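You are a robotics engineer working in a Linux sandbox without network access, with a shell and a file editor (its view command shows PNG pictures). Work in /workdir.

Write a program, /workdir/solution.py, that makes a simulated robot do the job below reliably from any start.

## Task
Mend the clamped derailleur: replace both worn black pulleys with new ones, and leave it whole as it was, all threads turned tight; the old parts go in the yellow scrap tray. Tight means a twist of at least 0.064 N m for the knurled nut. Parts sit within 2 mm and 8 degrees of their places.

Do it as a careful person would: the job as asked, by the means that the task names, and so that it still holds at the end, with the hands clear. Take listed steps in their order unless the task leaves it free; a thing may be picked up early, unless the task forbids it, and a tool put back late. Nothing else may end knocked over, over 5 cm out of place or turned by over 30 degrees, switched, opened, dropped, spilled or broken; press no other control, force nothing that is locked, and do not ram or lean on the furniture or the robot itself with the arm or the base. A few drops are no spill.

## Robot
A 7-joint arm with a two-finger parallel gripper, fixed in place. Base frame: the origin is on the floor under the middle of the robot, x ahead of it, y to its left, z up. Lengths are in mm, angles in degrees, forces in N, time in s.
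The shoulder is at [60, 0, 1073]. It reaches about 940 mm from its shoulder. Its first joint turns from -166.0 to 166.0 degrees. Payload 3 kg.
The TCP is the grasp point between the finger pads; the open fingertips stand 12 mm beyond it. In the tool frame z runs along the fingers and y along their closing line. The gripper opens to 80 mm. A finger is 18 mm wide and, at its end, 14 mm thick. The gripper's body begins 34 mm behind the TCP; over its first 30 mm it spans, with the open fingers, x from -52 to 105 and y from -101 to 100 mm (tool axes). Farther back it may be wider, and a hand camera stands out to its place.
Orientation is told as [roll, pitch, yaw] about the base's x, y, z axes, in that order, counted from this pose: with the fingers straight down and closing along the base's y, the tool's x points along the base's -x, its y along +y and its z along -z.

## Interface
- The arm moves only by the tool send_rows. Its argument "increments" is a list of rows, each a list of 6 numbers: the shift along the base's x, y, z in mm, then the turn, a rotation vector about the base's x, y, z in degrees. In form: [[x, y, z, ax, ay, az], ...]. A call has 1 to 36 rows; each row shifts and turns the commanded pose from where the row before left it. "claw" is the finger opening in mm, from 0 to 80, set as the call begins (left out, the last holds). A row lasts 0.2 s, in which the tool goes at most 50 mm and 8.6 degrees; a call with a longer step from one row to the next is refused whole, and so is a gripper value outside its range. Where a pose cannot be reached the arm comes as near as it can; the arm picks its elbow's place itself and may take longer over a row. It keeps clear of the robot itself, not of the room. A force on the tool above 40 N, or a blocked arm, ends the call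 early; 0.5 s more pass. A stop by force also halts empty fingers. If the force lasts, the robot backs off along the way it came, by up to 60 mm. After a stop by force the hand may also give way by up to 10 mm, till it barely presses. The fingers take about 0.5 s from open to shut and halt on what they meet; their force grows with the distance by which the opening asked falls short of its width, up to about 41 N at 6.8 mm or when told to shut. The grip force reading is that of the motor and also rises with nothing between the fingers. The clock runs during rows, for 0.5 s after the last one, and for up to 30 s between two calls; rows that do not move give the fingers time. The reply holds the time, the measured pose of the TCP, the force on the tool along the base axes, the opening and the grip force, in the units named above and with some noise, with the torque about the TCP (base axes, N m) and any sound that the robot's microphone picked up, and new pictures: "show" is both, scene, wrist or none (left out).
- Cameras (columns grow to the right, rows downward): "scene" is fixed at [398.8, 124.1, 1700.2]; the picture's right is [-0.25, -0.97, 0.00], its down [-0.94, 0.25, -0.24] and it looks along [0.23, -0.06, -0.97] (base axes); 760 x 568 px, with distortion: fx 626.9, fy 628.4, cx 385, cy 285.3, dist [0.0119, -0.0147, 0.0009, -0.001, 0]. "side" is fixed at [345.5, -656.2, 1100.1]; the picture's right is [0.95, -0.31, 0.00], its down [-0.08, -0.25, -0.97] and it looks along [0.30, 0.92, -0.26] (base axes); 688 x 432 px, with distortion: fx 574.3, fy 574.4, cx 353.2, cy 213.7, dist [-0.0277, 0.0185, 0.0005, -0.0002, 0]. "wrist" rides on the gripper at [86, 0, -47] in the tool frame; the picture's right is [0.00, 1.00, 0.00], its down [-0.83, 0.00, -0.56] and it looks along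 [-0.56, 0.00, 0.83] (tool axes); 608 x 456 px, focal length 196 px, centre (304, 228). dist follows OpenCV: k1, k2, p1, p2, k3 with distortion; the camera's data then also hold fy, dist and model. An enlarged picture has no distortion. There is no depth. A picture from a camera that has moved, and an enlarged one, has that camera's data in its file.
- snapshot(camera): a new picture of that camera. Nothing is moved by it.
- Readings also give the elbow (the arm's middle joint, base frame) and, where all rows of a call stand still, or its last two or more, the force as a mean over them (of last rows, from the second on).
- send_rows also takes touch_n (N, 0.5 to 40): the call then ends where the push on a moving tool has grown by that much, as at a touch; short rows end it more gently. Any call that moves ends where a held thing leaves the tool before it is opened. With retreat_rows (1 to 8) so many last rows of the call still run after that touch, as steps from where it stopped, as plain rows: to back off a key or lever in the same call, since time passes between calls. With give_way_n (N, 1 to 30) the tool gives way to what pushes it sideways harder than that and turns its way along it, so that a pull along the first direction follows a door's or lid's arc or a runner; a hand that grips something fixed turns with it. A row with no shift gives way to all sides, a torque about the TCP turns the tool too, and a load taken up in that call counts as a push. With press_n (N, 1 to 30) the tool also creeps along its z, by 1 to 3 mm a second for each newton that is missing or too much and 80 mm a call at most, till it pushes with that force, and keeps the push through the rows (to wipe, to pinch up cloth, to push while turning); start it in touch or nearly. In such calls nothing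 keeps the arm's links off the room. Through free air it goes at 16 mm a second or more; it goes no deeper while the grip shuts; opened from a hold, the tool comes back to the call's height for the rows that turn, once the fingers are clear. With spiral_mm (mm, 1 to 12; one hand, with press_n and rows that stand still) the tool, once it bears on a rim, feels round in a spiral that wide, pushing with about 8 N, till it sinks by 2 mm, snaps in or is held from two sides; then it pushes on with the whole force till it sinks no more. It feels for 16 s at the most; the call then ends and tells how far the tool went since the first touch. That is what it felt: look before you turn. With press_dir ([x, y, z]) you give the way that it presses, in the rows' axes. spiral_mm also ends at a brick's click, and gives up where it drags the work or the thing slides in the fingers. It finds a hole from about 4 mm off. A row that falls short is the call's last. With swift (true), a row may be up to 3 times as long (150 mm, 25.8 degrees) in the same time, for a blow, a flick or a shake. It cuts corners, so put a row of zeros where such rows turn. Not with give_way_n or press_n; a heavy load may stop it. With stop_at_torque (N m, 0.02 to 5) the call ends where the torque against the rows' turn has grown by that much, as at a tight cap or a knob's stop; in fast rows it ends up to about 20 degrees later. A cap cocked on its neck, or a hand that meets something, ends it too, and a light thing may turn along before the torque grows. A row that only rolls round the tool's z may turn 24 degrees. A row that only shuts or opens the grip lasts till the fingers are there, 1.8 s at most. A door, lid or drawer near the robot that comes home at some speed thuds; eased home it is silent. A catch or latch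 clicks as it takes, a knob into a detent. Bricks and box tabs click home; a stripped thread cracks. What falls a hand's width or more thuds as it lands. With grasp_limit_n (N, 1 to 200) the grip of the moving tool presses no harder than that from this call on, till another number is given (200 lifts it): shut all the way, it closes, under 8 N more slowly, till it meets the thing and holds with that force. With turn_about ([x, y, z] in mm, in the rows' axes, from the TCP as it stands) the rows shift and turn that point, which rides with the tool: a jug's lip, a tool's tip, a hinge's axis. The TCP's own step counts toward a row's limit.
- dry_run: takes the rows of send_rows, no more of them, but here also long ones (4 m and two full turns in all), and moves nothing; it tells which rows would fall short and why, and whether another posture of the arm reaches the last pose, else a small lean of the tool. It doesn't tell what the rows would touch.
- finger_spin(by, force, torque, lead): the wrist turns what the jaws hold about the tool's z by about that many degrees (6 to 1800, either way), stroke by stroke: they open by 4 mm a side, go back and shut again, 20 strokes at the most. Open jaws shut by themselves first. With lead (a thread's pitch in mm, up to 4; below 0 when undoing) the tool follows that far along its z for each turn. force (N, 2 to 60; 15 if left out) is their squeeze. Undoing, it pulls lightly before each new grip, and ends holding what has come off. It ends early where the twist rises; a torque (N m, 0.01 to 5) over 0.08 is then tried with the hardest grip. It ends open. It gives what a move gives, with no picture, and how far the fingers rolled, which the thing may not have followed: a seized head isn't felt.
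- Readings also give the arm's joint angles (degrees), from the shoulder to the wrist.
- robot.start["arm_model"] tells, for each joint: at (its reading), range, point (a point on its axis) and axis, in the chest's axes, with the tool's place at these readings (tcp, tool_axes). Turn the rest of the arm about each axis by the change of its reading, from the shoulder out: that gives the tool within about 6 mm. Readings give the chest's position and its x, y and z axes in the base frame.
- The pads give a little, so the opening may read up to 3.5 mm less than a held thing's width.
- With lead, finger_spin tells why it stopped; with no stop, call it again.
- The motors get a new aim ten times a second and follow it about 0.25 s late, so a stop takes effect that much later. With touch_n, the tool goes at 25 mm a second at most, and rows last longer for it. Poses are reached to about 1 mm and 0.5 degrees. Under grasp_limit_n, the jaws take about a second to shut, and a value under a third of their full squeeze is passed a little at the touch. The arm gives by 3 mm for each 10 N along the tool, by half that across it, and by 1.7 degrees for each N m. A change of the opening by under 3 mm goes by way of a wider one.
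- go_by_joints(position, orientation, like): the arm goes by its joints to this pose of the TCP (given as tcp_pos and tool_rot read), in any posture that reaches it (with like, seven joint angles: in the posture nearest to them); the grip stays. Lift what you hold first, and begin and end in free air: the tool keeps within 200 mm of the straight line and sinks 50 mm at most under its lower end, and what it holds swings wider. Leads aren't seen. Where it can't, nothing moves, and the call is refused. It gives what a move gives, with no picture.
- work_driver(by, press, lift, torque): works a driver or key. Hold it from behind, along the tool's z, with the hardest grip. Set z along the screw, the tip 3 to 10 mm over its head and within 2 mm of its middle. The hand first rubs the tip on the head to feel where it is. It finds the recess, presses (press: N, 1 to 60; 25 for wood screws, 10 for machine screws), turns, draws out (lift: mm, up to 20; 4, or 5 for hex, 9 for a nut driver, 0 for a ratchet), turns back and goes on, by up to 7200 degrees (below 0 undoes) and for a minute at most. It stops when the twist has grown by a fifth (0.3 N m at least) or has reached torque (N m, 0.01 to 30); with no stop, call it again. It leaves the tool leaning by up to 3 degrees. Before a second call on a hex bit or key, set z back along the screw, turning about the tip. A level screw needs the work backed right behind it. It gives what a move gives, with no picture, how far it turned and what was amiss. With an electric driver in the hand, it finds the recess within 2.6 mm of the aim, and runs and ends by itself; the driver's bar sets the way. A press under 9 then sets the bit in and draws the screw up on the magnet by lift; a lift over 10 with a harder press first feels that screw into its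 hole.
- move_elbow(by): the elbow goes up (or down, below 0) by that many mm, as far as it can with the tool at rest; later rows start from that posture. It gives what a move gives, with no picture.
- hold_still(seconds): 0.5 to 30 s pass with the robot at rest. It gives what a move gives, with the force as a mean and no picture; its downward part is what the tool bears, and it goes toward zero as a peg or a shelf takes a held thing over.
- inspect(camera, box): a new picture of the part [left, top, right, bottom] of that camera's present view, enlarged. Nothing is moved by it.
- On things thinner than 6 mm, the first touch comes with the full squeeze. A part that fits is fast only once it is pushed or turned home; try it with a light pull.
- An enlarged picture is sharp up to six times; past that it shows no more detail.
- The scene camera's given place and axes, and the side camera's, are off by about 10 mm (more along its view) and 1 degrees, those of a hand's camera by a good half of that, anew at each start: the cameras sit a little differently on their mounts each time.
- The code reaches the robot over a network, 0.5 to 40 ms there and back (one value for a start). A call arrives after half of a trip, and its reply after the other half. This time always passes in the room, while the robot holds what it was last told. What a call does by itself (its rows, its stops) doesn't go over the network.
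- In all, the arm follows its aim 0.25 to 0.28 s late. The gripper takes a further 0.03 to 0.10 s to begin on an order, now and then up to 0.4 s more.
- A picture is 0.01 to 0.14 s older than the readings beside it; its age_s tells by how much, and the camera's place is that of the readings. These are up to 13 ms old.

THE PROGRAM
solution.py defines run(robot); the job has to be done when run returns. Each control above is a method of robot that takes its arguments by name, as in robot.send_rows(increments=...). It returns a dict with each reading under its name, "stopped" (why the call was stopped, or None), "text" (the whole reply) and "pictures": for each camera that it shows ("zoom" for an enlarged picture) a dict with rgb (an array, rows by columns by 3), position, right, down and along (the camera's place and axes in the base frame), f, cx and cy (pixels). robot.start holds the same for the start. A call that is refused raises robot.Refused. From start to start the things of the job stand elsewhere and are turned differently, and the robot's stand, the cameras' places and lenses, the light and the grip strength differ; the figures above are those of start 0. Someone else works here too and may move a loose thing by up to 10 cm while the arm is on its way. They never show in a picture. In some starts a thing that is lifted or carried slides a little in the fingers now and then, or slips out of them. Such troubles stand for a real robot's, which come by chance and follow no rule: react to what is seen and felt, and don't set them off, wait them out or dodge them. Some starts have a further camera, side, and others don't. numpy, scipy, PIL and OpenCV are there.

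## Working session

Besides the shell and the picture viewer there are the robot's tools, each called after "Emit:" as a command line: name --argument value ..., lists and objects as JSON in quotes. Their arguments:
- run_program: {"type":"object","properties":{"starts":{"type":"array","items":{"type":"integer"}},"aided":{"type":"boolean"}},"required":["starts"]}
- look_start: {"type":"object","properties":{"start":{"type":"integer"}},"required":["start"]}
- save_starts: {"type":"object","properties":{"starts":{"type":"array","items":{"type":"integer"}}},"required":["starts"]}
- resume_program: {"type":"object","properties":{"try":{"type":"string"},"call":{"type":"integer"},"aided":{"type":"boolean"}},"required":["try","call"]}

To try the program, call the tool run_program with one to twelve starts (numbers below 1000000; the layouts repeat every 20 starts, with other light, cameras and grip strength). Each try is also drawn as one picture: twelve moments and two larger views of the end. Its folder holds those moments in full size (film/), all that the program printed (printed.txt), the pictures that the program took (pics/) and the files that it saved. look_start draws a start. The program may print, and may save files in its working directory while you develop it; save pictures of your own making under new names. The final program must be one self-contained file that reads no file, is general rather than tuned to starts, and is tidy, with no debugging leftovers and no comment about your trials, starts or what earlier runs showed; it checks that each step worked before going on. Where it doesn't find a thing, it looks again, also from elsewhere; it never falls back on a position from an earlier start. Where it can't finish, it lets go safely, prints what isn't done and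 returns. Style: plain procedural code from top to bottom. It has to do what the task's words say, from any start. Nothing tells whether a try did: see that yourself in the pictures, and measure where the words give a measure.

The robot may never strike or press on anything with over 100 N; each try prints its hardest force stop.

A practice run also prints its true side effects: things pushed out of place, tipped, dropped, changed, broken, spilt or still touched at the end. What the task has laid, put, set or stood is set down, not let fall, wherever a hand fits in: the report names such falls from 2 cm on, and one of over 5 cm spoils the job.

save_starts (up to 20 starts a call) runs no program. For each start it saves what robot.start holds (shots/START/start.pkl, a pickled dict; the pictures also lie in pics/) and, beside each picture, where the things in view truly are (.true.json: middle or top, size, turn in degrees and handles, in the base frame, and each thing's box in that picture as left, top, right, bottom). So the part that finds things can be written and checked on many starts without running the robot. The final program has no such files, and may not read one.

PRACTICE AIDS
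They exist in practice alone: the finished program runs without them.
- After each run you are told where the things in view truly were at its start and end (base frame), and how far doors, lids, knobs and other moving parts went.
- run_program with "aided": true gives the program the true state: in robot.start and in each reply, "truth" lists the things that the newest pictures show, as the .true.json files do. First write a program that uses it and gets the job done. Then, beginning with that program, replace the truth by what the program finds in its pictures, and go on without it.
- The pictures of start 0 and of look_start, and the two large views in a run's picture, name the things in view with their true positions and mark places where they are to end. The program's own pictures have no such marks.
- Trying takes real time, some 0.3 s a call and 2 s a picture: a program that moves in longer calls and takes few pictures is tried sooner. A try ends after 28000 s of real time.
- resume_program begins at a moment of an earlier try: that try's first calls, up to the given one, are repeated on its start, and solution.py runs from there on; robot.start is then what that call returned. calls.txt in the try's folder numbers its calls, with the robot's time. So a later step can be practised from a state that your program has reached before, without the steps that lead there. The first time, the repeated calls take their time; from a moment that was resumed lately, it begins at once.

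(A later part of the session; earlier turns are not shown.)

```bash
cd /workdir && cat src/h_handle.py src/i_thread.py src/j_job.py
```

```text
# ---------------------------------------------------------------- picking and placing

def leaning(normal, yaw):
    """The angles of a hand with this yaw whose z runs along normal."""
    x, y, z = normal @ turn(yaw)
    return np.array([yaw, np.degrees(np.arctan2(x, z)), -np.degrees(np.arcsin(y))])


def grip_yaws(key):
    """The yaws at which the jaws meet the part well; on the derailleur they close across the cage."""
    part, pose = now['things'][key]
    if part['period'] == 180:
        return heading(pose[1]) + np.arange(-540, 540, 90)
    if min(apart(pose[0], on_cage(0, side, 0)) for side in (STUD, -STUD)) < 3:
        return now['heading'] + np.array([-90, 90])
    return heading(pose[1]) + 90 + np.arange(-540, 540, part['period'] / 2 or 10)


def skew(a, b, period=180):
    return (a - b + period / 2) % period - period / 2


def by_ends(part, yaw):
    """Whether jaws that are turned by yaw against a long part meet its ends."""
    return bool(part['period'] == 180 and abs(skew(yaw, 0)) > 45)


def jaws_fit(part, within):
    return any(abs(now['reply']['grip_width'] - width) < within for width in part['widths'])


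def choose_grip(key, normal, tried, pitch, wish):
    """The hand's angles, the way from the part to the TCP and the opening: with room around, and not like those tried.

    The hand leans back by pitch, and keeps to the yaw wish if that is given.
    """
    part, pose = now['things'][key]
    tops, choices = obstacles(but=key), []
    tops = tops[np.abs(tops[:, :2] - pose[0][:2]).max(1) < 170]
    for yaw in [yaw for yaw in grip_yaws(key) if can_turn_to(yaw, pose[0])]:
        aim = leaning(normal, yaw) - [0, pitch, 0]
        ends = by_ends(part, yaw - heading(pose[1]))
        cost = 0.03 * abs(yaw - now['aim'][0]) + 0.3 * cramp(pose[0], aim) + 18 * ends
        if wish is not None:
            cost += abs(skew(yaw, wish, 360))
        alike = [grip[1:] for grip in tried if abs(skew(yaw, grip[0])) < 20]
        for shift in (0, -3, 3, -6, 6) if part['size'] < 10 else (0,):
            offset = normal * (part['grip'] + 0.12 * pitch) + turn(*aim)[:, 0] * shift
            for play in (PLAY, 6):
                opening = part['widths'][ends] + play
                room = min(clearance(tops, pose[0] + offset, aim, opening), 25) - 2 * abs(shift) + 0.3 * play
                merit = room - cost - 5 * len(alike) - 20 * alike.count((shift, opening))
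                choices.append((merit, aim, offset, opening, shift))
    _, aim, offset, opening, shift = max(choices, key=lambda choice: choice[0])
    tried.append((aim[0], shift, opening))
    return aim, offset, opening


def take_hold(key):
    """Note that the jaws, just shut, hold this part where it was seen."""
    part, pose = now['things'][key]
    position, axes = hand()
    now['grip'] = (pose[0] - position) @ axes * [1, 0, 1], axes.T @ pose[1]
    now['carried'] = key


def pick(key, tried, pitch=0, wish=None):
    """Find the part, look again from just over it, grip it and lift it. False if that did not work."""
    first = find(key)
    part, pose = now['things'][key]
    normal = pose[1][:, 2] if slant(pose[1]) > 5 and part is not LYING_NUT else UP
    aim, offset, opening = choose_grip(key, normal, tried, 12 if part is LYING_NUT else pitch, wish)
    open_to(opening)
    travel(pose[0] + offset + normal * 38, aim)
    second = look(pose[0] + UP * 5, part['size'] + 12)
    pose = fit(part, [first, second], pose, 0.5, 3, 3)[0]
    if fit(part, [second], pose, 0.3, 0.3, 1)[1] < part['sure']:
        return False
    now['things'][key] = part, pose
    if part['period'] == 180:
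        aim[0] += skew(heading(pose[1]), aim[0], 90)

    point = pose[0] + offset
    below = part['below'] if pose[0][2] > now['cage'][2] + 14 else 0
    if move(point + normal * 32, aim, step=5, touch_n=5):
        settle(point + normal * 32, 0.6)
        if move(point - normal * below, step=4.5, touch_n=5):
            settle(point - normal * below, 0.6)
        else:
            rise(0.4)
    if (tcp() - point) @ normal < min(2.5 + len(tried) / 2, 5):
        send([STILL], claw=0)
        if jaws_fit(part, 2):
            take_hold(key)
            tried.clear()
            return move(tcp() + normal * 24, step=4, touch_n=12) or let_go(key)
        open_to(opening)
    move(point + normal * 38)
    return False


def let_go(key):
    """Open the jaws just enough, and draw the hand straight up."""
    part = now['things'][key][0]
    now['things'][key] = part, held_pose()
    open_to(now['reply']['grip_width'] + 7)
    rise(30, step=15)
    return False


def held_pose():
    position, axes = hand()
    return position + axes @ now['grip'][0], axes @ now['grip'][1]


def measure_grip():
    """See how the part lies in the jaws now: it may have slid down, and a large part also sideways or round.

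    False if it is not held about as it was taken.
    """
    part = now['things'][now['carried']][0]
    view = look(held_pose()[0] + UP * 4, part['size'] + 12)
    origin, axes = held_pose()
    fits = [fit(part, [view], (origin - UP * drop, axes), 0.25, 1.2, 2, upright=True) for drop in (0, 3.5)]
    pose, score = max(fits, key=lambda entry: entry[1])
    if score < 0.42 and part is not NUT:
        yaws = heading(axes) + np.array([-4, 0, 4]) if part is PLATE else None
        rough = [entry for drop in (0, 4) for entry in scan(part, view, origin - UP * drop, 14, yaws, keep=2)]
        rough = [entry[1] for entry in sorted(rough, key=lambda entry: -entry[0])[:3]]
        pose, score = max([(pose, score + 0.04)] + [fit(part, [view], start, 1, 4, 6) for start in rough],
                          key=lambda entry: entry[1])
    if score < 0.25 or slant(pose[1]) > 15 or not jaws_fit(part, 2.5):
        return False
    position, axes = hand()
    now['grip'] = (pose[0] - position) @ axes, axes.T @ pose[1]
    return True


def carriage(yaw):
    """The angles that hold the part level at this yaw of the hand, and the way from its origin to the TCP then."""
    x, y, z = now['grip'][1][:, 2]
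    aim = np.array([yaw, -np.degrees(np.arcsin(x)), np.degrees(np.arctan2(y, z))])
    if slant(now['grip'][1]) < 1.5:
        aim = level(yaw)
    return aim, -turn(*aim) @ now['grip'][0]


def set_down(key, place, yaw, slack):
    """Lower the held part till it or the fingers touch, and let go if that is within slack mm over place."""
    aim, offset = carriage(yaw)
    travel(place + offset + UP * 45, aim)
    if not measure_grip():
        slack = 18
    aim, offset = carriage(yaw)
    point = place + offset + UP * max(0, FINGERTIP - offset[2])
    move(point + UP * 32, aim)
    settle(point + UP * 32, 0.7)
    if move(point + UP * 7, step=5, touch_n=4):
        move(point - UP * 5, step=1.2, touch_n=2.5)
    if tcp()[2] - point[2] > slack:
        rise(35, step=10)
        return False
    let_go(key)
    return True


def park(key):
    """Set the held part down on the bench; a place that turns out to be taken is not tried again."""
    part = now['things'][key][0]
    place, aim = free_spot(part, [level(now['heading'] + (0 if by_ends(part, heading(now['grip'][1])) else 90))])
    if not set_down(key, place, aim[0], 3):
        now['fixed'] = np.vstack([now['fixed'], place + UP * 25])
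        return False
    find(key)
    return True


def tip(key):
    """Tip the held nut forward and let it down, so that it falls onto its next side; gives the hand's yaw."""
    place, aim = free_spot(NUT, [np.array([now['heading'] + yaw, 42, 0]) for yaw in (-90, -45, 0, 45, 90)])
    travel(place + UP * TRAVEL, level(aim[0]))
    move(place + UP * TRAVEL, aim, touch_n=10)
    if move(place + UP * 23, step=5, touch_n=4):
        move(place + UP * 5, step=1.2, touch_n=2.5)
    let_go(key)
    now['things'][key] = NUT, (place, np.eye(3))
    move(place + UP * TRAVEL)
    move(place + UP * TRAVEL, level(aim[0]))
    return aim[0]


def turn_over(key):
    """Set the held nut down, tip it onto its side, and then on onto its other face."""
    if park(key) and pick(key, [], pitch=25):
        yaw = tip(key)
        if pick(key, [], wish=yaw) and now['things'][key][0] is LYING_NUT:
            tip(key)


def in_tray(key):
    tray = now['things']['tray'][1]
    along, across, up = (now['things'][key][1][0] - tray[0]) @ tray[1]
    return abs(across) < TRAY_INSIDE[0] - 18 and abs(along) < TRAY_INSIDE[1] - 18 and up < TRAY_HEIGHT - 8


def tray_spot(key):
    """The place in the tray and the hand's yaw that leave room for the hand and for the other pulley."""
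    position, axes = now['things']['tray'][1]
    others = [pose[0] for name, (part, pose) in now['things'].items() if part is OLD and name != key and in_tray(name)]
    tops = obstacles()
    tops = tops[(np.abs(tops[:, :2] - position[:2]).max(1) < 200) & (tops[:, 2] > position[2] + 18)]
    choices = []
    for along in (-27, -24, -20, -12, 0, 12, 20, 24, 27):
        for across in (-9, 0, 9):
            place = position + axes @ [along, across, TRAY_FLOOR]
            spread = min([apart(place, other) for other in others] + [50]) if others else 2 * abs(along)
            for yaw in heading(axes) + np.arange(-360, 400, 7.5):
                if can_turn_to(yaw, place):
                    gap = clearance(tops, place + UP * FINGERTIP, level(yaw), OLD['widths'][0] + 7)
                    merit = 3 * min(gap, 4) + 0.5 * min(gap, 12) + 0.5 * spread - 0.01 * abs(yaw - now['aim'][0])
                    choices.append((merit, place, yaw))
    return max(choices, key=lambda choice: choice[0])[1:]


def scrap(key):
    """Lay the held pulley in the tray, and see that it is there."""
    find('tray')
    if not set_down(key, *tray_spot(key), 12):
        return False
    find(key)
    return in_tray(key)


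def slip_on(key, left, seat, yaw, slack):
    """Lower the held part onto its stud or studs; if it stays more than slack mm short, feel for the hole.

    Gives by how much it is short of its seat in the end.
    """
    place, above = on_cage(0, left, seat), on_cage(0, left, STUD_TOP + 7)
    aim, offset = carriage(yaw)
    travel(above + offset + UP * 8, aim)
    if not measure_grip():
        return np.inf
    aim, offset = carriage(yaw - (skew(heading(now['grip'][1]), 0) if now['things'][key][0] is PLATE else 0))
    move(above + offset, aim)
    settle(above + offset, 0.4)
    move(place + offset - UP * 4, step=2, touch_n=4)
    if held_pose()[0][2] - place[2] > slack:
        send([STILL] * 2, press_n=6, spiral_mm=4, press_dir=[0, 0, -1])
    return held_pose()[0][2] - place[2]


def sits(key, left, seat):
    """Whether the part is seen in its place on the derailleur."""
    now['things'][key] = now['things'][key][0], (on_cage(0, left, seat), now['things'][key][1][1])
    first = find(key)
    part, pose = now['things'][key]
    if apart(pose[0], on_cage(0, left, 0)) > 8:
        return False
    move(on_cage(45, left, TRAVEL + 20), level(now['heading']))
    pose = fit(part, [first, look(pose[0] + UP * 5, part['size'] + 12)], pose, 0.5, 3, 3)[0]
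    now['things'][key] = part, pose
    return np.linalg.norm(pose[0] - on_cage(0, left, seat)) < 2 and slant(pose[1]) < 5


def mount(key, left, seat):
    """Fit the held pulley or plate; one that is held by its ends or will not go on is set down, to be gripped anew."""
    part = now['things'][key][0]
    slack = 2.5 + part['below']
    yaw = min((yaw for yaw in now['heading'] + np.array([90, -90]) if can_turn_to(yaw, on_cage(0, left, 0))),
              key=lambda yaw: abs(yaw - now['aim'][0]))
    for _ in range(0 if by_ends(part, heading(now['grip'][1])) else 3):
        if slip_on(key, left, seat, yaw, slack) <= slack:
            let_go(key)
            return sits(key, left, seat)
        rise(15, step=3)
    park(key)
    return False


# ---------------------------------------------------------------- threads

def strokes(left, start, by, height, feed, **options):
    """Quarter turns of a nut from the yaw start: yields the number of each when it is done, the jaws still shut.

    The open jaws swing only between the diagonals, where they are clear of the block on the plate.
    height(n) is the TCP's height over the bench for stroke n, and feed(n) how far it moves up during it.
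    """
    shift = np.zeros(3)
    for number in range(45):
        now['aim'] = level(now['heading'] + start)
        if number:
            send([STILL, np.append(shift, [0, 0, 0])] + rolls(now['aim'][0] - angles()[0]), claw=21)
        settle(on_cage(0, left, height(number)), 2)
        shift = (on_cage(0, left, height(number)) - tcp()) * 0.6
        shift[2] += height(number + 1) - height(number) - feed(number)
        send([STILL] + rolls(by, feed(number)) + [STILL] * 2 * (feed(number) > 1), claw=0, **options)
        now['aim'] = level(angles()[0])
        yield number


def unscrew(key, left):
    """Turn a nut off its stud, trying it with a light pull once it is nearly off; ends holding it."""
    rise_per_stroke = PITCH / 4
    last = int((STUD_TOP - NUT_SEAT - 3) / rise_per_stroke)
    point = on_cage(0, left, NUT_SEAT + NUT['grip'])
    open_to(21)
    travel(point + UP * 25, level(now['heading'] + 45))
    settle(point + UP * 25, 0.6)
    move(point, step=5, touch_n=5)
    settle(point)

    def height(number):
        return NUT_SEAT + NUT['grip'] + rise_per_stroke * max(0, min(number, last) - 3)

    for number in strokes(left, 45, 90, height, lambda number: 3.2 if number >= last - 3 else rise_per_stroke):
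        lifted = tcp()[2] - on_cage(0, left, height(number))[2]
        if number == 0 and not jaws_fit(NUT, 2):
            break
        if number >= last - 3 and lifted > 2 and now['reply']['mean force'][2] > -1.5:
            now['things'][key] = NUT, (on_cage(0, left, STUD_TOP - 3 + lifted), np.eye(3))
            return take_hold(key)
    raise Failed('a nut does not come off')


def start_thread(key, left):
    """Set the held nut on its stud and give it a quarter turn. True once it holds against a light pull.

    A nut that sinks past the start of the thread does not take this way up, and is turned over.
    """
    for slack in (1.0, -np.inf, -np.inf):
        short = slip_on(key, left, STUD_TOP - 3, now['heading'] + 135, slack)
        if short < -2.8:
            rise(15, step=2)
            turn_over(key)
            return False
        if short < 8:
            send([[0, 0, -0.11, 0, 0, -90 / 11]] * 11, turn_about=(held_pose()[0] - tcp()).tolist())
            now['aim'] = angles()
            if not rise(6, step=1, touch_n=3):
                return True
    park(key)
    return False


def screw_on(key, left):
    """Start the held nut, run it down, and tighten it till three strokes in a row end at a firm twist."""
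    if not start_thread(key, left):
        return False

    def height(number):
        return max(NUT_SEAT + 0.3, STUD_TOP - 3.5 - number * PITCH / 4) + NUT['grip']

    open_to(21)
    move(on_cage(0, left, height(0)), level(now['heading'] + 135))
    firm = 0
    for _ in strokes(left, 135, -90, height, lambda number: -0.45, stop_at_torque=FIRM):
        firm = firm + 1 if 'torque' in (now['reply']['stopped'] or '') else 0
        if firm == 3 or not jaws_fit(NUT, 3):
            break
    else:
        now['things'][key] = NUT, (on_cage(0, left, NUT_SEAT), np.eye(3))
        take_hold(key)
        if rise(15, step=2, touch_n=10):
            turn_over(key)
            return False
    if firm == 3:
        send([[0, 0, 0, 0, 0, -3]] * 6)     # ends gently, so that the wrist does not swing back
    open_to(21)
    rise(25, step=15)
    if sits(key, left, NUT_SEAT):
        if firm < 3:
            raise Failed('a nut is down, but does not get tight')
        return True
    if apart(now['things'][key][1][0], on_cage(0, left, 0)) < 3:
        unscrew(key, left)
    return False


# ---------------------------------------------------------------- the job

def bring(key, put, *where):
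    """Pick a part up and put it in its place; again, if it is dropped or is not seen there afterwards."""
    tried = []
    for _ in range(14):
        try:
            if now['carried'] or pick(key, tried):
                if now['things'][key][0] is LYING_NUT:
                    tip(key)
                elif put(key, *where):
                    return
        except Dropped:
            print('The', now['things'][key][0]['name'], 'slipped out of the fingers; looking for it.')
            now['things'][key] = now['things'][key][0], (over_bench(tcp(), 0), np.eye(3))
            open_to(now['things'][key][0]['widths'][0] + PLAY)
    raise Failed('the ' + now['things'][key][0]['name'] + ' could not be put in its place')


def take_stock():
    """Find the derailleur, the tray and the new pulleys."""
    picture, (position, axes) = now['reply']['pictures']['wrist'], hand()
    now['camera'] = dict(picture, position=(picture['position'] - position) @ axes,
                         **{name: picture[name] @ axes for name in ('right', 'down', 'along')})
    find_derailleur()
    calibrate()
    across = turn(now['heading'] + 90)
    now['things']['plate'] = PLATE, (on_cage(0, 0, PLATE_SEAT), across)
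    for side, left in SIDES:
        now['things'][side + ' nut'] = NUT, (on_cage(0, left, NUT_SEAT), across)
        now['things'][side + ' old'] = OLD, (on_cage(0, left, PULLEY_SEAT), across)
    survey()
    find('tray')


def withdraw():
    """Set down what the hand still holds, and take the hand clear."""
    try:
        if now['carried']:
            park(now['carried'])
    except (Failed, Dropped):
        pass
    if not now['carried']:
        open_to(now['reply']['grip_width'] + 7)
    rise(max(0.0, now.get('cage', tcp())[2] + 200 - tcp()[2]), touch_n=15)


def run(robot):
    now.clear()
    now.update(robot=robot, reply=robot.start, mount=np.zeros(6), things={}, carried=None)
    now['aim'] = angles()
    steps = ['find the parts', 'take the nuts off', 'take the plate off', 'scrap the worn pulleys',
             'fit the new pulleys', 'put the plate back', 'screw the nuts on and tighten them', 'check the tray']
    try:
        take_stock()
        steps.pop(0)

        for side, left in SIDES:
            unscrew(side + ' nut', left)
            bring(side + ' nut', park)
        steps.pop(0)

        bring('plate', park)
        steps.pop(0)

        for side, _ in SIDES:
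            bring(side + ' old', scrap)
        steps.pop(0)

        for side, left in SIDES:
            bring(side + ' new', mount, left, PULLEY_SEAT)
        steps.pop(0)

        bring('plate', mount, 0, PLATE_SEAT)
        steps.pop(0)

        for side, left in SIDES:
            bring(side + ' nut', screw_on, left)
        steps.pop(0)

        find('tray')
        for side, _ in SIDES:
            find(side + ' old')
            if not in_tray(side + ' old'):
                bring(side + ' old', scrap)
        print('Done: new pulleys fitted, both nuts tight, worn pulleys in the tray.')
    except (Failed, robot.Refused) as error:
        print('Stopped: %s. Not done: %s.' % (error, '; '.join(steps)))
    withdraw()
```

```bash
cd /workdir && cat harness.py bak/z_drop.py src/z_test.py ed.py ev.py dr.py seg.py dev.py t31.py; ls runs; ls bak
```

```text
# ======== development harness
import builtins, pickle, sys, time, traceback
_t0=time.process_time()
def log(*a):
    with open('log.txt','a') as f: builtins.print(*[np.round(x,2).tolist() if isinstance(x,(np.ndarray,float,np.floating)) else x for x in a],file=f)
_skip=('clock','tcp_pos','tool_rot','ft_force','moment','grip_width','grip_force','joint angles','elbow','chest position','chest axes',"joints allow a turn about the tool's z of",'mean force','stops so far')
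class _Spy:
    def __init__(s,r): s.r=r; s.start=r.start; s.Refused=r.Refused; s.n=0; s.pic=0; s.truth=r.start.get('truth')
    def __getattr__(s,name):
        f=getattr(s.r,name)
        def call(**k):
            r=f(**k); s.n+=1
            who='/'.join([x.name for x in traceback.extract_stack()[:-1] if x.filename.endswith('solution.py') and x.name not in('run','send','<genexpr>','call','wrapped')][-3:])
            if r.get('pictures'):
                s.pic+=1; s.truth=r.get('truth')
                for c,p in r['pictures'].items():
                    q=dict(p); q['rgb']=cv2.imencode('.png',p['rgb'])[1]
                    pickle.dump(dict(pic=q,r={a:b for a,b in now['reply'].items() if a not in('pictures','text','truth')},truth=s.truth,who=who,now={a:b for a,b in now.items() if a in('mount','cage','heading','bench colour','grip','aim','carried')}),open(f'v{s.n:04d}.pkl','wb'))
                log(f'#{s.n}',who,'PIC')
            else:
                with open('arm.txt','a') as fa: builtins.print(s.n,*r['tcp_pos'],*r['tool_rot'],*r['elbow'],*r['joint angles'],file=fa)
                extra=[l.split('; the commanded')[0].replace('the force on the tool changed by as much as was asked','touch') for l in r['text'].split('\n') if l.split(':')[0] not in _skip]
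                log(f'#{s.n}',who,r['clock'],*r['tcp_pos'],'r',*r['tool_rot'],'F',*r.get('mean force',r['ft_force']),'Mz',r['moment'][2],'w',r['grip_width'],'g',r['grip_force'],'j2','%.0f/%.0f'%(r['joint angles'][1],((np.array(r['elbow'])-[60,0,0])@turn(azimuth(np.array(r['tcp_pos'])-[60,0,0])))[1]),*extra,'|',*(np.sum(k['increments'],0)[:3] if 'increments' in k else []))
            return r
        return call
def _true(name,p):
    t=[x for x in (now['robot'].truth or []) if x['name']==name and 'centre' in x]
    if not t: return ''
    x=min(t,key=lambda x:np.linalg.norm(np.array(x['centre'])-p)); return f"TRUE {x['centre']} yaw {x['yaw']} tilt {x['tilt']}"
def _wrap(name,show):
    if name not in globals(): return
    f=globals()[name]
    def wrapped(*a,**k):
        r=f(*a,**k); log('   ',name,*show(r,*a,**k)); return r
    globals()[name]=wrapped
_wrap('fit',lambda r,part,views,*a,**k:(part['name'],len(views),r[0][0],'yaw',heading(r[0][1]),'slant',slant(r[0][1]),'score',float(r[1]),_true(part['name'],r[0][0])))
_wrap('adjust',lambda r,*a:(now['mount'],now['cage'],now['heading'],'miss',float(np.median(r)),float(r.max()),len(r)))
_wrap('spot_cage',lambda r,*a:r or ['none'])
_wrap('feel_nut_top',lambda r:(r,))
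_wrap('choose_grip',lambda r,*a,**k:r)
_wrap('tip',lambda r,*a,**k:(r,))
_wrap('free_spot',lambda r,*a,**k:r)
_wrap('tray_spot',lambda r,*a,**k:r)
_wrap('measure_grip',lambda r,*a,**k:(now['grip'][0],Rotation.from_matrix(now['grip'][1]).as_euler('xyz',degrees=True)))
_wrap('scan_',lambda r,part,view,near,reach,*a,**k:(part['name'],near,reach,[(round(float(s),2),np.round(p[0][:2]).tolist()) for s,p in r[:2]]))
_wrap('slip_on',lambda r,*a:(a[0],r))
_wrap('start_thread',lambda r,*a:(a[0],r))
_wrap('sits',lambda r,key,left,seat:(key,r,now['things'][key][1][0]-on_cage(0,left,seat),slant(now['things'][key][1][1])))
def _dump(r,*a):
    pickle.dump({k:v for k,v in now.items() if k not in('robot','reply')},open('state.pkl','wb')); return [(k,np.round(v[1][0]).tolist()) for k,v in now['things'].items()]
_wrap('survey',_dump)
def print(*a): builtins.print(*a); log('PRINT',*a)
_run=run
def run(robot):
    try: _run(_Spy(robot))
    finally: log('cpu',time.process_time()-_t0)
import traceback as _tb
_send0=send; _bring0=bring; _fuse=[None]; _rng=[None]
def bring(key,put,*where):
    if _rng[0] is None: _rng[0]=np.random.default_rng(int(now['robot'].start['pictures']['wrist']['rgb'].sum())+SEED)
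    far=300 if put is not park else 230
    _fuse[0]=_rng[0].uniform(20,far) if _rng[0].random()<CHANCE[now['things'][key][0]['name']] else None
    try: return _bring0(key,put,*where)
    finally: _fuse[0]=None
def send(rows,**options):
    rows=np.asarray(rows,float)
    if _fuse[0] is not None and now['carried'] and 'travel' in [x.name for x in _tb.extract_stack()]:
        run=np.cumsum(np.linalg.norm(rows[:,:3],axis=1)); r=_rng[0]
        if run[-1]>_fuse[0]:
            k=int(np.searchsorted(run,_fuse[0])); _fuse[0]=None
            part=rows[k]*r.random(); rows=np.vstack([rows[:k],part,rows[k]-part,rows[k+1:]]); k+=1
            _send0(rows[:k],**options)
            a=r.uniform(0,2*np.pi); t=np.array([0,0,0,np.cos(a),np.sin(a),0])*r.choice([0,3,6])*(tcp()[2]>now['cage'][2]+85)
            key=now['carried']; now['carried']=None
            log('PRINT FORCED',key,'at',((tcp()-now['cage'])@turn(now['heading'])).round(),'tilt',np.linalg.norm(t)*3)
            if t.any(): _send0([t]*3)
            _send0([STILL]*2,claw=now['reply']['grip_width']+10)
            if t.any(): _send0([-t]*3)
            now['carried']=key
            return _send0(np.vstack([rows[k:][:34],STILL,STILL]),claw=0)
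        _fuse[0]-=run[-1]
    return _send0(rows,**options)
SEED=0
CHANCE={'knurled nut':0.4,'cage plate':1,'worn black pulley':0.7,'new red pulley':0.7}
import pickle
def run(robot):
    now.clear(); now.update(pickle.load(open('/workdir/runs/026_start3/state.pkl','rb')))
    now.update(robot=robot, reply=robot.start, carried=None); now['aim']=angles()
    now['things']['left nut']=NUT,(np.array([517,192,740.]),np.eye(3)); now['things']['right nut']=NUT,(np.array([517,245,740.]),np.eye(3))
    now['things']['plate']=PLATE,(np.array([592,216,746.]),turn(-36))
    find('plate'); pose=now['things']['plate'][1]
    yaw=heading(pose[1])+180*round((144-heading(pose[1]))/180)
    head=pose[0]+turn(yaw)@[STUD,0,0]
    open_to(42); travel(head+UP*45,level(yaw)); settle(head+UP*45)
    move(head+UP*8.5,step=3,touch_n=4)
    send([STILL]*3,claw=0,grasp_limit_n=3)
    look(head,70)
    for k in range(4):
        rise(28,step=5); look(tcp()-UP*30,70); robot.snapshot(camera='scene')
    robot.snapshot(camera='side')
def sub(p,a,b):
    p='/workdir/'+p; s=open(p).read(); assert s.count(a)==1,(p,a,s.count(a)); open(p,'w').write(s.replace(a,b))
def between(p,a,b,new):
    p='/workdir/'+p; s=open(p).read(); i=s.index(a); j=s.index(b,i) if b else len(s); open(p,'w').write(s[:i]+new+s[j:])
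import sys,re,glob,numpy as np
lim=float(sys.argv[2]) if len(sys.argv)>2 else 9
for d in sorted(glob.glob(f'/workdir/runs/{sys.argv[1]}*')):
    L=open(d+'/log.txt').read().split('\n'); out=[]; last=''
    for l in L:
        m=re.match(r'#(\d+) (\S+) ([\d.]+) (\S+) (\S+) (\S+) r (\S+) (\S+) (\S+) F (\S+) (\S+) (\S+) Mz (\S+) w (\S+) g (\S+) j2 (\S+)(.*)',l)
        if m:
            last=m[1]; F=np.array([float(m[i]) for i in(10,11,12)]); x=m[17].split('|')[0].strip()
            usual=any(k in m[2] for k in('feel_nut_top','screw_on/strokes','start_thread/rise')) or ('set_down/move' in m[2] or 'slip_on/move' in m[2]) and 'touch' in x
            if np.linalg.norm(F)>(lim+8 if 'strokes' in m[2] or 'feel' in m[2] else lim) or (x and not usual) or 'limit' in x:
                out.append(f"#{m[1]} {m[2]} ({m[4]},{m[5]},{m[6]}) y{m[9]} F{F.round().astype(int).tolist()} w{m[14]} {x[:70]}")
        elif l.startswith('PRINT') and 'Done' not in l: out.append(f'#{last} '+l[:90])
        elif re.match(r'    (sits .* False|start_thread .* False)',l): out.append(f'#{last}'+l[:90])
        elif l.startswith('    measure_grip'):
            v=[float(x) for x in re.findall(r'-?[\d.]+',l)]
            if abs(v[0])>2 or max(abs(v[3]),abs(v[4]))>2.5 or v[2]<-16: out.append(f'#{last}'+l)
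    print(d.split('/')[-1],L[-2][:12]); [print('  ',o) for o in out]
import sys,glob,re
for d in sorted(glob.glob(f'/workdir/runs/{sys.argv[1]}*'),key=lambda s:int(s.split('start')[-1])):
    L=open(d+'/log.txt').read().split('\n'); print(d.split('/')[-1]); last=0
    ev=[]
    for i,l in enumerate(L):
        m=re.match(r'#(\d+)',l)
        if m: last=int(m[1])
        if l.startswith('PRINT FORCED'):
            t=None; picks=0; n=last; ok=None
            for k in L[i+1:]:
                if k.startswith('PRINT FORCED'): break
                m=re.match(r'#(\d+)',k)
                if m: n=int(m[1])
                if t is None and 'TRUE' in k and ' 2 [' in k: t=k[k.index('TRUE')+5:]
                if 'choose_grip' in k: picks+=1
                if re.search(r'pick/move .* g [345]\d\.',k): ok=n; break
            print('  #%d'%last,l[13:],'->',t,'| picks',picks,'calls',n-last,'' if ok else 'FAILED')
        elif l.startswith('PRINT Stopped'): print('  ',l[6:70])
import sys,re
run,a,b,pat=sys.argv[1],int(sys.argv[2]),int(sys.argv[3]),sys.argv[4] if len(sys.argv)>4 else '.'
n=0
for l in open(f'/workdir/runs/{run}/log.txt'):
    m=re.match(r'#(\d+)',l)
    if m: n=int(m[1])
    if a<=n<=b and re.search(pat,l): print(('' if m else f'#{n}')+l.rstrip()[:175])
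import pickle,glob,time,json,sys
from PIL import Image
src=''.join(open(f).read() for f in sorted(glob.glob('/workdir/src/[a-y]_*.py')))
exec(compile(src,'src','exec'))
def load(f): return pickle.load(open(f,'rb'))
def overlay(view,part,pose,col=(0,255,0),im=None):
    im=view['rgb'].copy() if im is None else im
    e=facing(part['edges'],pose,view)
    for u,v in project(view,e[:,:3]@pose[1].T+pose[0]):
        cv2.circle(im,(int(round(u*4)),int(round(v*4))),4,col,-1,cv2.LINE_AA,2)
    return im
def sheet(ims,cols,name,scale=1):
    ims=[cv2.resize(i,(int(608*scale),int(456*scale)),interpolation=cv2.INTER_AREA) for i in ims]
    while len(ims)%cols: ims.append(0*ims[0])
    Image.fromarray(np.vstack([np.hstack(ims[i:i+cols]) for i in range(0,len(ims),cols)])).save(name)
def eul(R): return Rotation.from_matrix(R).as_euler('xyz',degrees=True).round(1)
np.set_printoptions(suppress=True,linewidth=200)
def loadv(f):
    D=load(f); D['pic']['rgb']=cv2.imdecode(D['pic']['rgb'],cv2.IMREAD_UNCHANGED); return D
def restore(f):
    D=loadv(f); S=load(f.rsplit('/',1)[0]+'/state.pkl'); now.clear(); now.update(S); now.update(D['now']); now['reply']=D['r']
    position,axes=hand()
    cam=dict(S['camera'], position=position + axes @ S['camera']['position'], **{name: axes @ S['camera'][name] for name in ('right', 'down', 'along')})
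    return D,make_view(dict(cam,**{n:D['pic'][n] for n in('rgb','f','cx','cy')}),now['mount'])
from dev import *
ims=[]
for f in sys.argv[1:]:
    D=loadv(f'runs/{f}.pkl'); ims.append(D['pic']['rgb']); print(f,D['who'],D['r']['tcp_pos'],D['r']['tool_rot'])
sheet(ims,3,'pics/s31.png',0.85)
002_start0
003_start0
004_start0
005_start0
006_start0
006_start13
007_start1
007_start12
007_start13
007_start15
007_start18
007_start19
007_start2
007_start4
007_start5
007_start6
007_start7
007_start9
008_start0
009_start0
010_start0
011_start1
011_start12
011_start15
011_start18
011_start3
011_start9
012_start0
012_start1
012_start12
013_start1
014_start0
014_start1
014_start12
015_start0
015_start13
015_start18
015_start5
016_start2
016_start7
017_start15
017_start3
018_start4
019_start4
020_start3
020_start4
021_start20
021_start21
021_start22
021_start23
021_start24
021_start26
021_start27
021_start28
022_start25
022_start29
022_start30
022_start31
022_start32
022_start33
022_start34
022_start35
022_start36
022_start37
022_start38
022_start39
023_start20
023_start22
023_start26
023_start29
024_start21
024_start22
024_start25
024_start33
025_start40
025_start41
025_start42
025_start43
025_start44
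025_start45
025_start46
025_start47
025_start48
025_start49
025_start50
025_start51
026_start0
026_start1
026_start10
026_start11
026_start2
026_start3
026_start4
026_start5
026_start6
026_start7
026_start8
026_start9
027_start3
src_1839
src_1929
src_1941
src_2011
z_drop.py
z_flip.py
```

```bash
cd /workdir && cp -r src bak/src_2105 && python3 dr.py 026 | cut -c1-190
```

```text
026_start0
  #199 plate at [-142.0, 29.0, 92.0] tilt 0.0 -> [524.0, 123.0, 750.0] yaw -76.0 tilt 11 | picks 1 calls 27 
  #322 left new at [-115.0, -93.0, 92.0] tilt 18.0 -> [526.0, 27.0, 744.0] yaw -153.0 tilt 0 | picks 1 calls 30 
  #419 plate at [-166.0, 35.0, 91.0] tilt 18.0 -> [512.0, 130.0, 750.0] yaw -95.0 tilt 7 | picks 1 calls 41 
  #578 right nut at [-100.0, -43.0, 92.0] tilt 18.0 -> [574.0, 53.0, 745.0] yaw -62.0 tilt 0 | picks 1 calls 25 
026_start1
  #195 plate at [-149.0, -3.0, 91.0] tilt 9.0 -> [471.0, 197.0, 754.0] yaw -88.0 tilt 0 | picks 1 calls 29 
  #320 left new at [-74.0, -103.0, 91.0] tilt 18.0 -> [544.0, 93.0, 762.0] yaw -92.0 tilt 0 | picks 1 calls 33 
  #425 plate at [-205.0, -4.0, 74.0] tilt 0.0 -> [411.0, 192.0, 744.0] yaw -86.0 tilt 0 | picks 1 calls 20 
  #479 left nut at [-80.0, 15.0, 92.0] tilt 9.0 -> [536.0, 212.0, 745.0] yaw 17.0 tilt 0 | picks 1 calls 26 
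026_start2
  #102 left nut at [-108.0, 3.0, 91.0] tilt 18.0 -> [514.0, 202.0, 754.0] yaw 135.0 tilt 88 | picks 13 calls 182 
   Stopped: the knurled nut could not be put in its place. Not done
026_start3
  #101 left nut at [-151.0, -2.0, 76.0] tilt 0.0 -> [530.0, 208.0, 745.0] yaw 44.0 tilt 180 | picks 1 calls 20 
  #225 plate at [-23.0, -1.0, 91.0] tilt 9.0 -> [592.0, 216.0, 744.0] yaw -36.0 tilt 179 | picks 13 calls 236 FAILED
   Stopped: the cage plate could not be put in its place. Not done:
026_start4
  #173 right nut at [-149.0, 52.0, 74.0] tilt 0.0 -> [427.0, -232.0, 745.0] yaw -164.0 tilt 0 | picks 1 calls 20 
  #268 left old at [7.0, 72.0, 160.0] tilt 18.0 -> [551.0, -310.0, 746.0] yaw -129.0 tilt 12 | picks 1 calls 31 
  #520 plate at [-97.0, 15.0, 46.0] tilt 0.0 -> [446.0, -291.0, 744.0] yaw -135.0 tilt 0 | picks 1 calls 18 
   Stopped: the cage plate could not be put in its place. Not done:
026_start5
  #175 right nut at [-48.0, -14.0, 93.0] tilt 18.0 -> [576.0, 231.0, 745.0] yaw -80.0 tilt 0 | picks 1 calls 29 
  #235 plate at [-194.0, -35.0, 93.0] tilt 9.0 -> [469.0, 160.0, 744.0] yaw -71.0 tilt 0 | picks 1 calls 18 
  #322 right old at [1.0, -18.0, 167.0] tilt 18.0 -> [671.0, 178.0, 794.0] yaw -82.0 tilt 25 | picks 1 calls 31 
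   Stopped: the worn black pulley was not found. Not done: scrap th
026_start6
  #101 left nut at [-121.0, 4.0, 92.0] tilt 18.0 -> [539.0, 148.0, 745.0] yaw 98.0 tilt 180 | picks 1 calls 26 
  #231 plate at [-136.0, -2.0, 91.0] tilt 18.0 -> [547.0, 184.0, 744.0] yaw -141.0 tilt 0 | picks 1 calls 28 
  #295 left old at [38.0, 138.0, 138.0] tilt 9.0 -> [704.0, 335.0, 748.0] yaw -91.0 tilt 0 | picks 1 calls 24 
  #352 right old at [18.0, 70.0, 161.0] tilt 0.0 -> [642.0, 282.0, 744.0] yaw -168.0 tilt 0 | picks 1 calls 22 
  #504 left nut at [-36.0, 25.0, 93.0] tilt 18.0 -> [587.0, 208.0, 745.0] yaw -21.0 tilt 0 | picks 1 calls 29 
  #622 right nut at [-104.0, 23.0, 92.0] tilt 18.0 -> [557.0, 223.0, 745.0] yaw -83.0 tilt 0 | picks 1 calls 27 
026_start7
  #97 left nut at [-55.0, 20.0, 94.0] tilt 18.0 -> [531.0, 228.0, 749.0] yaw -126.0 tilt 180 | picks 1 calls 26 
  #224 plate at [-165.0, -22.0, 92.0] tilt 18.0 -> [461.0, 171.0, 750.0] yaw -116.0 tilt 26 | picks 6 calls 110 
  #403 right old at [-88.0, 45.0, 153.0] tilt 0.0 -> [527.0, 236.0, 751.0] yaw -82.0 tilt 14 | picks 5 calls 85 
  #808 right nut at [-88.0, 2.0, 93.0] tilt 18.0 -> [618.0, 231.0, 798.0] yaw -37.0 tilt 0 | picks 1 calls 99 FAILED
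   Stopped: the knurled nut was not found. Not done: screw the nuts
026_start8
  #175 right nut at [-151.0, 51.0, 75.0] tilt 0.0 -> [567.0, 249.0, 745.0] yaw -128.0 tilt 0 | picks 1 calls 18 
  #225 plate at [-158.0, -3.0, 91.0] tilt 9.0 -> [564.0, 170.0, 746.0] yaw -140.0 tilt 165 | picks 13 calls 228 FAILED
   Stopped: the cage plate could not be put in its place. Not done:
026_start9
  #99 left nut at [-9.0, 33.0, 92.0] tilt 0.0 -> [340.0, 662.0, 798.0] yaw -39.0 tilt 0 | picks 4 calls 73 
  #311 left old at [-48.0, 102.0, 115.0] tilt 18.0 -> [263.0, 684.0, 751.0] yaw -111.0 tilt 4 | picks 1 calls 25 
  #485 plate at [-76.0, 37.0, 92.0] tilt 18.0 -> [305.0, 610.0, 765.0] yaw -49.0 tilt 25 | picks 1 calls 28 
026_start10
  #170 right nut at [-97.0, 21.0, 91.0] tilt 9.0 -> [521.0, 262.0, 748.0] yaw 35.0 tilt 90 | picks 1 calls 25 
  #253 plate at [-181.0, -2.0, 92.0] tilt 9.0 -> [441.0, 247.0, 744.0] yaw -89.0 tilt 0 | picks 1 calls 31 
  #313 left old at [1.0, 36.0, 123.0] tilt 9.0 -> [642.0, 255.0, 782.0] yaw -55.0 tilt 9 | picks 6 calls 104 
  #486 left new at [-11.0, 10.0, 91.0] tilt 0.0 -> [570.0, 261.0, 745.0] yaw -83.0 tilt 8 | picks 1 calls 24 
  #621 plate at [-98.0, -3.0, 74.0] tilt 0.0 -> [521.0, 243.0, 744.0] yaw -90.0 tilt 0 | picks 1 calls 16 
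  #726 left nut at [-43.0, 25.0, 91.0] tilt 9.0 -> [573.0, 250.0, 745.0] yaw -122.0 tilt 0 | picks 10 calls 123 
026_start11
  #170 right nut at [-93.0, 18.0, 91.0] tilt 18.0 -> [598.0, 263.0, 748.0] yaw -92.0 tilt 90 | picks 1 calls 27 
  #257 plate at [-205.0, -3.0, 84.0] tilt 0.0 -> [463.0, 243.0, 744.0] yaw -90.0 tilt 0 | picks 1 calls 17 
  #306 left old at [-0.0, 35.0, 120.0] tilt 18.0 -> [692.0, 260.0, 783.0] yaw -85.0 tilt 13 | picks 4 calls 76 
  #417 right old at [12.0, 43.0, 160.0] tilt 9.0 -> [695.0, 327.0, 745.0] yaw 143.0 tilt 174 | picks 1 calls 27 
  #481 left new at [-19.0, -21.0, 90.0] tilt 0.0 -> [585.0, 231.0, 744.0] yaw -123.0 tilt 180 | picks 1 calls 27 
  #543 right new at [-10.0, -63.0, 93.0] tilt 9.0 -> [656.0, 123.0, 754.0] yaw 146.0 tilt 180 | picks 1 calls 26 
  #605 plate at [-12.0, 0.0, 90.0] tilt 0.0 -> [586.0, 229.0, 744.0] yaw -98.0 tilt 180 | picks 13 calls 238 FAILED
   Stopped: the cage plate could not be put in its place. Not done:
```

```bash
cd /workdir && python3 seg.py 026_start5 322 420 'PIC|fit|PRINT|choose' | head -50; python3 seg.py 026_start7 808 920 'PIC|fit|PRINT|choose' | head -50
```

```text
#322PRINT FORCED right old at [1.0, -18.0, 167.0] tilt 18.0
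#326PRINT The worn black pulley slipped out of the fingers; looking for it.
#330 find/look_closely/look PIC
#334 pick/find/look PIC
#334    fit worn black pulley 1 [670.48, 177.65, 790.38] yaw -1.09 slant 23.45 score 0.59 TRUE [671.0, 178.0, 794.0] yaw -82.0 tilt 25
#337 find/look_closely/look PIC
#337    fit worn black pulley 1 [670.5, 177.14, 790.41] yaw 29.7 slant 24.22 score 0.59 TRUE [671.0, 178.0, 794.0] yaw -82.0 tilt 25
#337    choose_grip [37.88, 17.01, -17.51] [0.45, 5.23, 11.67] 61.7
#341 bring/pick/look PIC
#341    fit worn black pulley 2 [670.6, 176.61, 790.0] yaw 29.7 slant 24.99 score 0.56 TRUE [671.0, 178.0, 794.0] yaw -82.0 tilt 25
#341    fit worn black pulley 1 [670.41, 176.56, 790.38] yaw 29.74 slant 24.94 score 0.54 TRUE [671.0, 178.0, 794.0] yaw -82.0 tilt 25
#359 find/look_closely/look PIC
#363 pick/find/look PIC
#363    fit worn black pulley 1 [671.08, 180.33, 788.46] yaw 4.18 slant 22.19 score 0.51 TRUE [671.0, 182.0, 793.0] yaw -77.0 tilt 23
#366 find/look_closely/look PIC
#366    fit worn black pulley 1 [671.43, 180.58, 787.66] yaw 4.22 slant 21.94 score 0.51 TRUE [671.0, 182.0, 793.0] yaw -77.0 tilt 23
#369 find/look_closely/look PIC
#373 pick/find/look PIC
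#376 pick/find/look PIC
#376    fit worn black pulley 1 [670.47, 179.73, 789.36] yaw 3.85 slant 22.54 score 0.53 TRUE [671.0, 182.0, 793.0] yaw -77.0 tilt 23
#379 find/look_closely/look PIC
#379    fit worn black pulley 1 [877.54, 73.58, 780.51] yaw 11.19 slant 5.3 score 0.15 TRUE [671.0, 182.0, 793.0] yaw -77.0 tilt 23
#379    fit worn black pulley 1 [739.0, 178.74, 751.1] yaw 10.99 slant 9.92 score 0.17 TRUE [671.0, 182.0, 793.0] yaw -77.0 tilt 23
#383 pick/find/look PIC
#386 pick/find/look PIC
#386    fit worn black pulley 1 [860.17, 14.38, 791.42] yaw 4.74 slant 1.31 score 0.17 TRUE [671.0, 182.0, 793.0] yaw -77.0 tilt 23
#389 pick/find/look PIC
#392 pick/find/look PIC
#395 pick/find/look PIC
#395    fit worn black pulley 1 [433.1, 123.27, 793.78] yaw 8.83 slant 0.9 score 0.16 TRUE [671.0, 182.0, 793.0] yaw -77.0 tilt 23
#398 pick/find/look PIC
#401 pick/find/look PIC
#401PRINT Stopped: the worn black pulley was not found. Not done: scrap the worn pulleys; fit the new pulleys; put the plate back; screw the nuts on and tighten them; check the tr
#808PRINT FORCED right nut at [-88.0, 2.0, 93.0] tilt 18.0
#812PRINT The knurled nut slipped out of the fingers; looking for it.
#816 find/look_closely/look PIC
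#820 pick/find/look PIC
#820    fit knurled nut 1 [603.62, 205.48, 794.52] yaw 105.3 slant 17.69 score 0.43 TRUE [618.0, 231.0, 798.0] yaw -37.0 tilt 0
#823 find/look_closely/look PIC
#823    fit knurled nut 1 [622.77, 222.07, 793.09] yaw 1.58 slant 4.87 score 0.27 TRUE [618.0, 231.0, 798.0] yaw -37.0 tilt 0
#823    fit knurled nut 1 [603.32, 187.78, 793.07] yaw 101.07 slant 21.22 score 0.31 TRUE [618.0, 231.0, 798.0] yaw -37.0 tilt 0
#823    choose_grip [101.07, -12.0, -0.0] [0.0, 0.0, 15.14] 28.0
#828 bring/pick/look PIC
#828    fit knurled nut 2 [603.67, 186.86, 794.26] yaw 101.0 slant 22.25 score 0.2 TRUE [618.0, 231.0, 798.0] yaw -37.0 tilt 0
#828    fit knurled nut 1 [603.62, 187.69, 795.14] yaw 98.93 slant 20.9 score 0.29 TRUE [618.0, 231.0, 798.0] yaw -37.0 tilt 0
#831 find/look_closely/look PIC
#835 pick/find/look PIC
#835    fit knurled nut 1 [550.0, 299.62, 729.98] yaw 96.48 slant 15.7 score 0.34 TRUE [509.0, 194.0, 751.0] yaw 59.0 tilt 90
#838 find/look_closely/look PIC
#838    fit knurled nut 1 [549.13, 299.38, 727.34] yaw 95.94 slant 9.76 score 0.25 TRUE [509.0, 194.0, 751.0] yaw 59.0 tilt 90
#838    fit knurled nut 1 [541.12, 277.78, 732.05] yaw 94.49 slant 10.42 score 0.18 TRUE [509.0, 194.0, 751.0] yaw 59.0 tilt 90
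#842 pick/find/look PIC
#842    fit knurled nut 1 [549.87, 299.26, 729.15] yaw 96.0 slant 14.75 score 0.37 TRUE [509.0, 194.0, 751.0] yaw 59.0 tilt 90
#845 find/look_closely/look PIC
#845    fit knurled nut 1 [549.59, 299.72, 726.49] yaw 97.01 slant 9.6 score 0.26 TRUE [509.0, 194.0, 751.0] yaw 59.0 tilt 90
#845    fit knurled nut 1 [543.3, 276.86, 735.54] yaw 86.66 slant 4.86 score 0.19 TRUE [509.0, 194.0, 751.0] yaw 59.0 tilt 90
#849 pick/find/look PIC
#849    fit knurled nut 1 [576.74, 224.49, 768.72] yaw 98.92 slant 13.82 score 0.35 TRUE [618.0, 231.0, 798.0] yaw -37.0 tilt 0
#852 find/look_closely/look PIC
#852    fit knurled nut 1 [573.5, 222.13, 770.28] yaw 87.86 slant 9.89 score 0.2 TRUE [618.0, 231.0, 798.0] yaw -37.0 tilt 0
#856 pick/find/look PIC
#856    fit knurled nut 1 [513.73, 268.16, 789.88] yaw 114.4 slant 13.81 score 0.3 TRUE [509.0, 194.0, 751.0] yaw 59.0 tilt 90
#859 find/look_closely/look PIC
#859    fit knurled nut 1 [506.98, 261.51, 790.98] yaw 123.0 slant 3.84 score 0.21 TRUE [509.0, 194.0, 751.0] yaw 59.0 tilt 90
#859    fit knurled nut 1 [507.98, 268.03, 791.02] yaw 120.0 slant 7.26 score 0.25 TRUE [509.0, 194.0, 751.0] yaw 59.0 tilt 90
#859    fit knurled nut 1 [552.29, 294.57, 732.41] yaw 98.98 slant 11.91 score 0.33 TRUE [509.0, 194.0, 751.0] yaw 59.0 tilt 90
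#862 find/look_closely/look PIC
#862    fit knurled nut 1 [550.17, 298.26, 727.78] yaw 97.3 slant 8.03 score 0.24 TRUE [509.0, 194.0, 751.0] yaw 59.0 tilt 90
#862    fit knurled nut 1 [551.98, 297.07, 732.7] yaw 1.09 slant 3.65 score 0.21 TRUE [509.0, 194.0, 751.0] yaw 59.0 tilt 90
#862    fit knurled nut 1 [484.54, 321.92, 725.27] yaw 127.94 slant 23.22 score 0.36 TRUE [509.0, 194.0, 751.0] yaw 59.0 tilt 90
#865 find/look_closely/look PIC
#865    fit knurled nut 1 [487.06, 339.0, 720.52] yaw 118.33 slant 3.64 score 0.23 TRUE [509.0, 194.0, 751.0] yaw 59.0 tilt 90
#865    fit knurled nut 1 [488.95, 333.08, 726.98] yaw 101.79 slant 10.4 score 0.24 TRUE [509.0, 194.0, 751.0] yaw 59.0 tilt 90
#869 pick/find/look PIC
#872 pick/find/look PIC
#872    fit knurled nut 1 [587.14, 285.23, 788.19] yaw -4.05 slant 1.17 score 0.29 TRUE [618.0, 231.0, 798.0] yaw -37.0 tilt 0
#875 find/look_closely/look PIC
#875    fit knurled nut 1 [574.52, 277.71, 788.13] yaw 73.03 slant 3.99 score 0.19 TRUE [618.0, 231.0, 798.0] yaw -37.0 tilt 0
#875    fit knurled nut 1 [577.68, 274.29, 787.77] yaw 83.2 slant 5.51 score 0.2 TRUE [618.0, 231.0, 798.0] yaw -37.0 tilt 0
#879 pick/find/look PIC
#882 pick/find/look PIC
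#882    fit knurled nut 1 [509.49, 195.0, 744.54] yaw 1.77 slant 9.37 score 0.49 TRUE [509.0, 194.0, 751.0] yaw 59.0 tilt 90
#885 find/look_closely/look PIC
```

```bash
cd /workdir && python3 t31.py 026_start7/v0820 026_start7/v0823 026_start7/v0835 026_start7/v0842 026_start7/v0882 026_start7/v0885; python3 seg.py 026_start7 883 920 'PIC|fit|PRINT|choose' | head
```

```text
026_start7/v0820 pick/find/look [618.2, 159.8, 930.9] [0.3, 0.1, 135.0]
026_start7/v0823 find/look_closely/look [604.4, 204.3, 832.2] [0.0, -0.1, 135.0]
026_start7/v0835 pick/find/look [603.7, 188.2, 930.1] [0.0, 0.1, 101.2]
026_start7/v0842 pick/find/look [548.6, 195.5, 930.6] [0.3, 0.1, 101.0]
026_start7/v0882 pick/find/look [388.4, 195.5, 932.6] [0.1, 0.0, 101.0]
026_start7/v0885 find/look_closely/look [509.9, 195.1, 829.7] [0.1, 0.0, 101.0]
#885 find/look_closely/look PIC
#885    fit knurled nut 1 [519.59, 207.62, 749.24] yaw 124.23 slant 1.63 score 0.18 TRUE [509.0, 194.0, 751.0] yaw 59.0 tilt 90
#885    fit knurled nut 1 [500.78, 188.69, 751.06] yaw 113.9 slant 7.0 score 0.24 TRUE [509.0, 194.0, 751.0] yaw 59.0 tilt 90
#885    fit knurled nut 1 [508.82, 194.45, 746.06] yaw 1.67 slant 9.41 score 0.49 TRUE [509.0, 194.0, 751.0] yaw 59.0 tilt 90
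#888 find/look_closely/look PIC
#888    fit knurled nut 1 [519.26, 208.53, 749.32] yaw 125.29 slant 2.68 score 0.17 TRUE [509.0, 194.0, 751.0] yaw 59.0 tilt 90
#888    fit knurled nut 1 [500.71, 192.65, 745.64] yaw 111.84 slant 17.34 score 0.24 TRUE [509.0, 194.0, 751.0] yaw 59.0 tilt 90
#888    fit knurled nut 1 [476.71, 242.75, 791.28] yaw 105.89 slant 7.97 score 0.3 TRUE [509.0, 194.0, 751.0] yaw 59.0 tilt 90
#891 find/look_closely/look PIC
#891    fit knurled nut 1 [497.82, 231.22, 789.44] yaw 108.28 slant 7.64 score 0.27 TRUE [509.0, 194.0, 751.0] yaw 59.0 tilt 90
```

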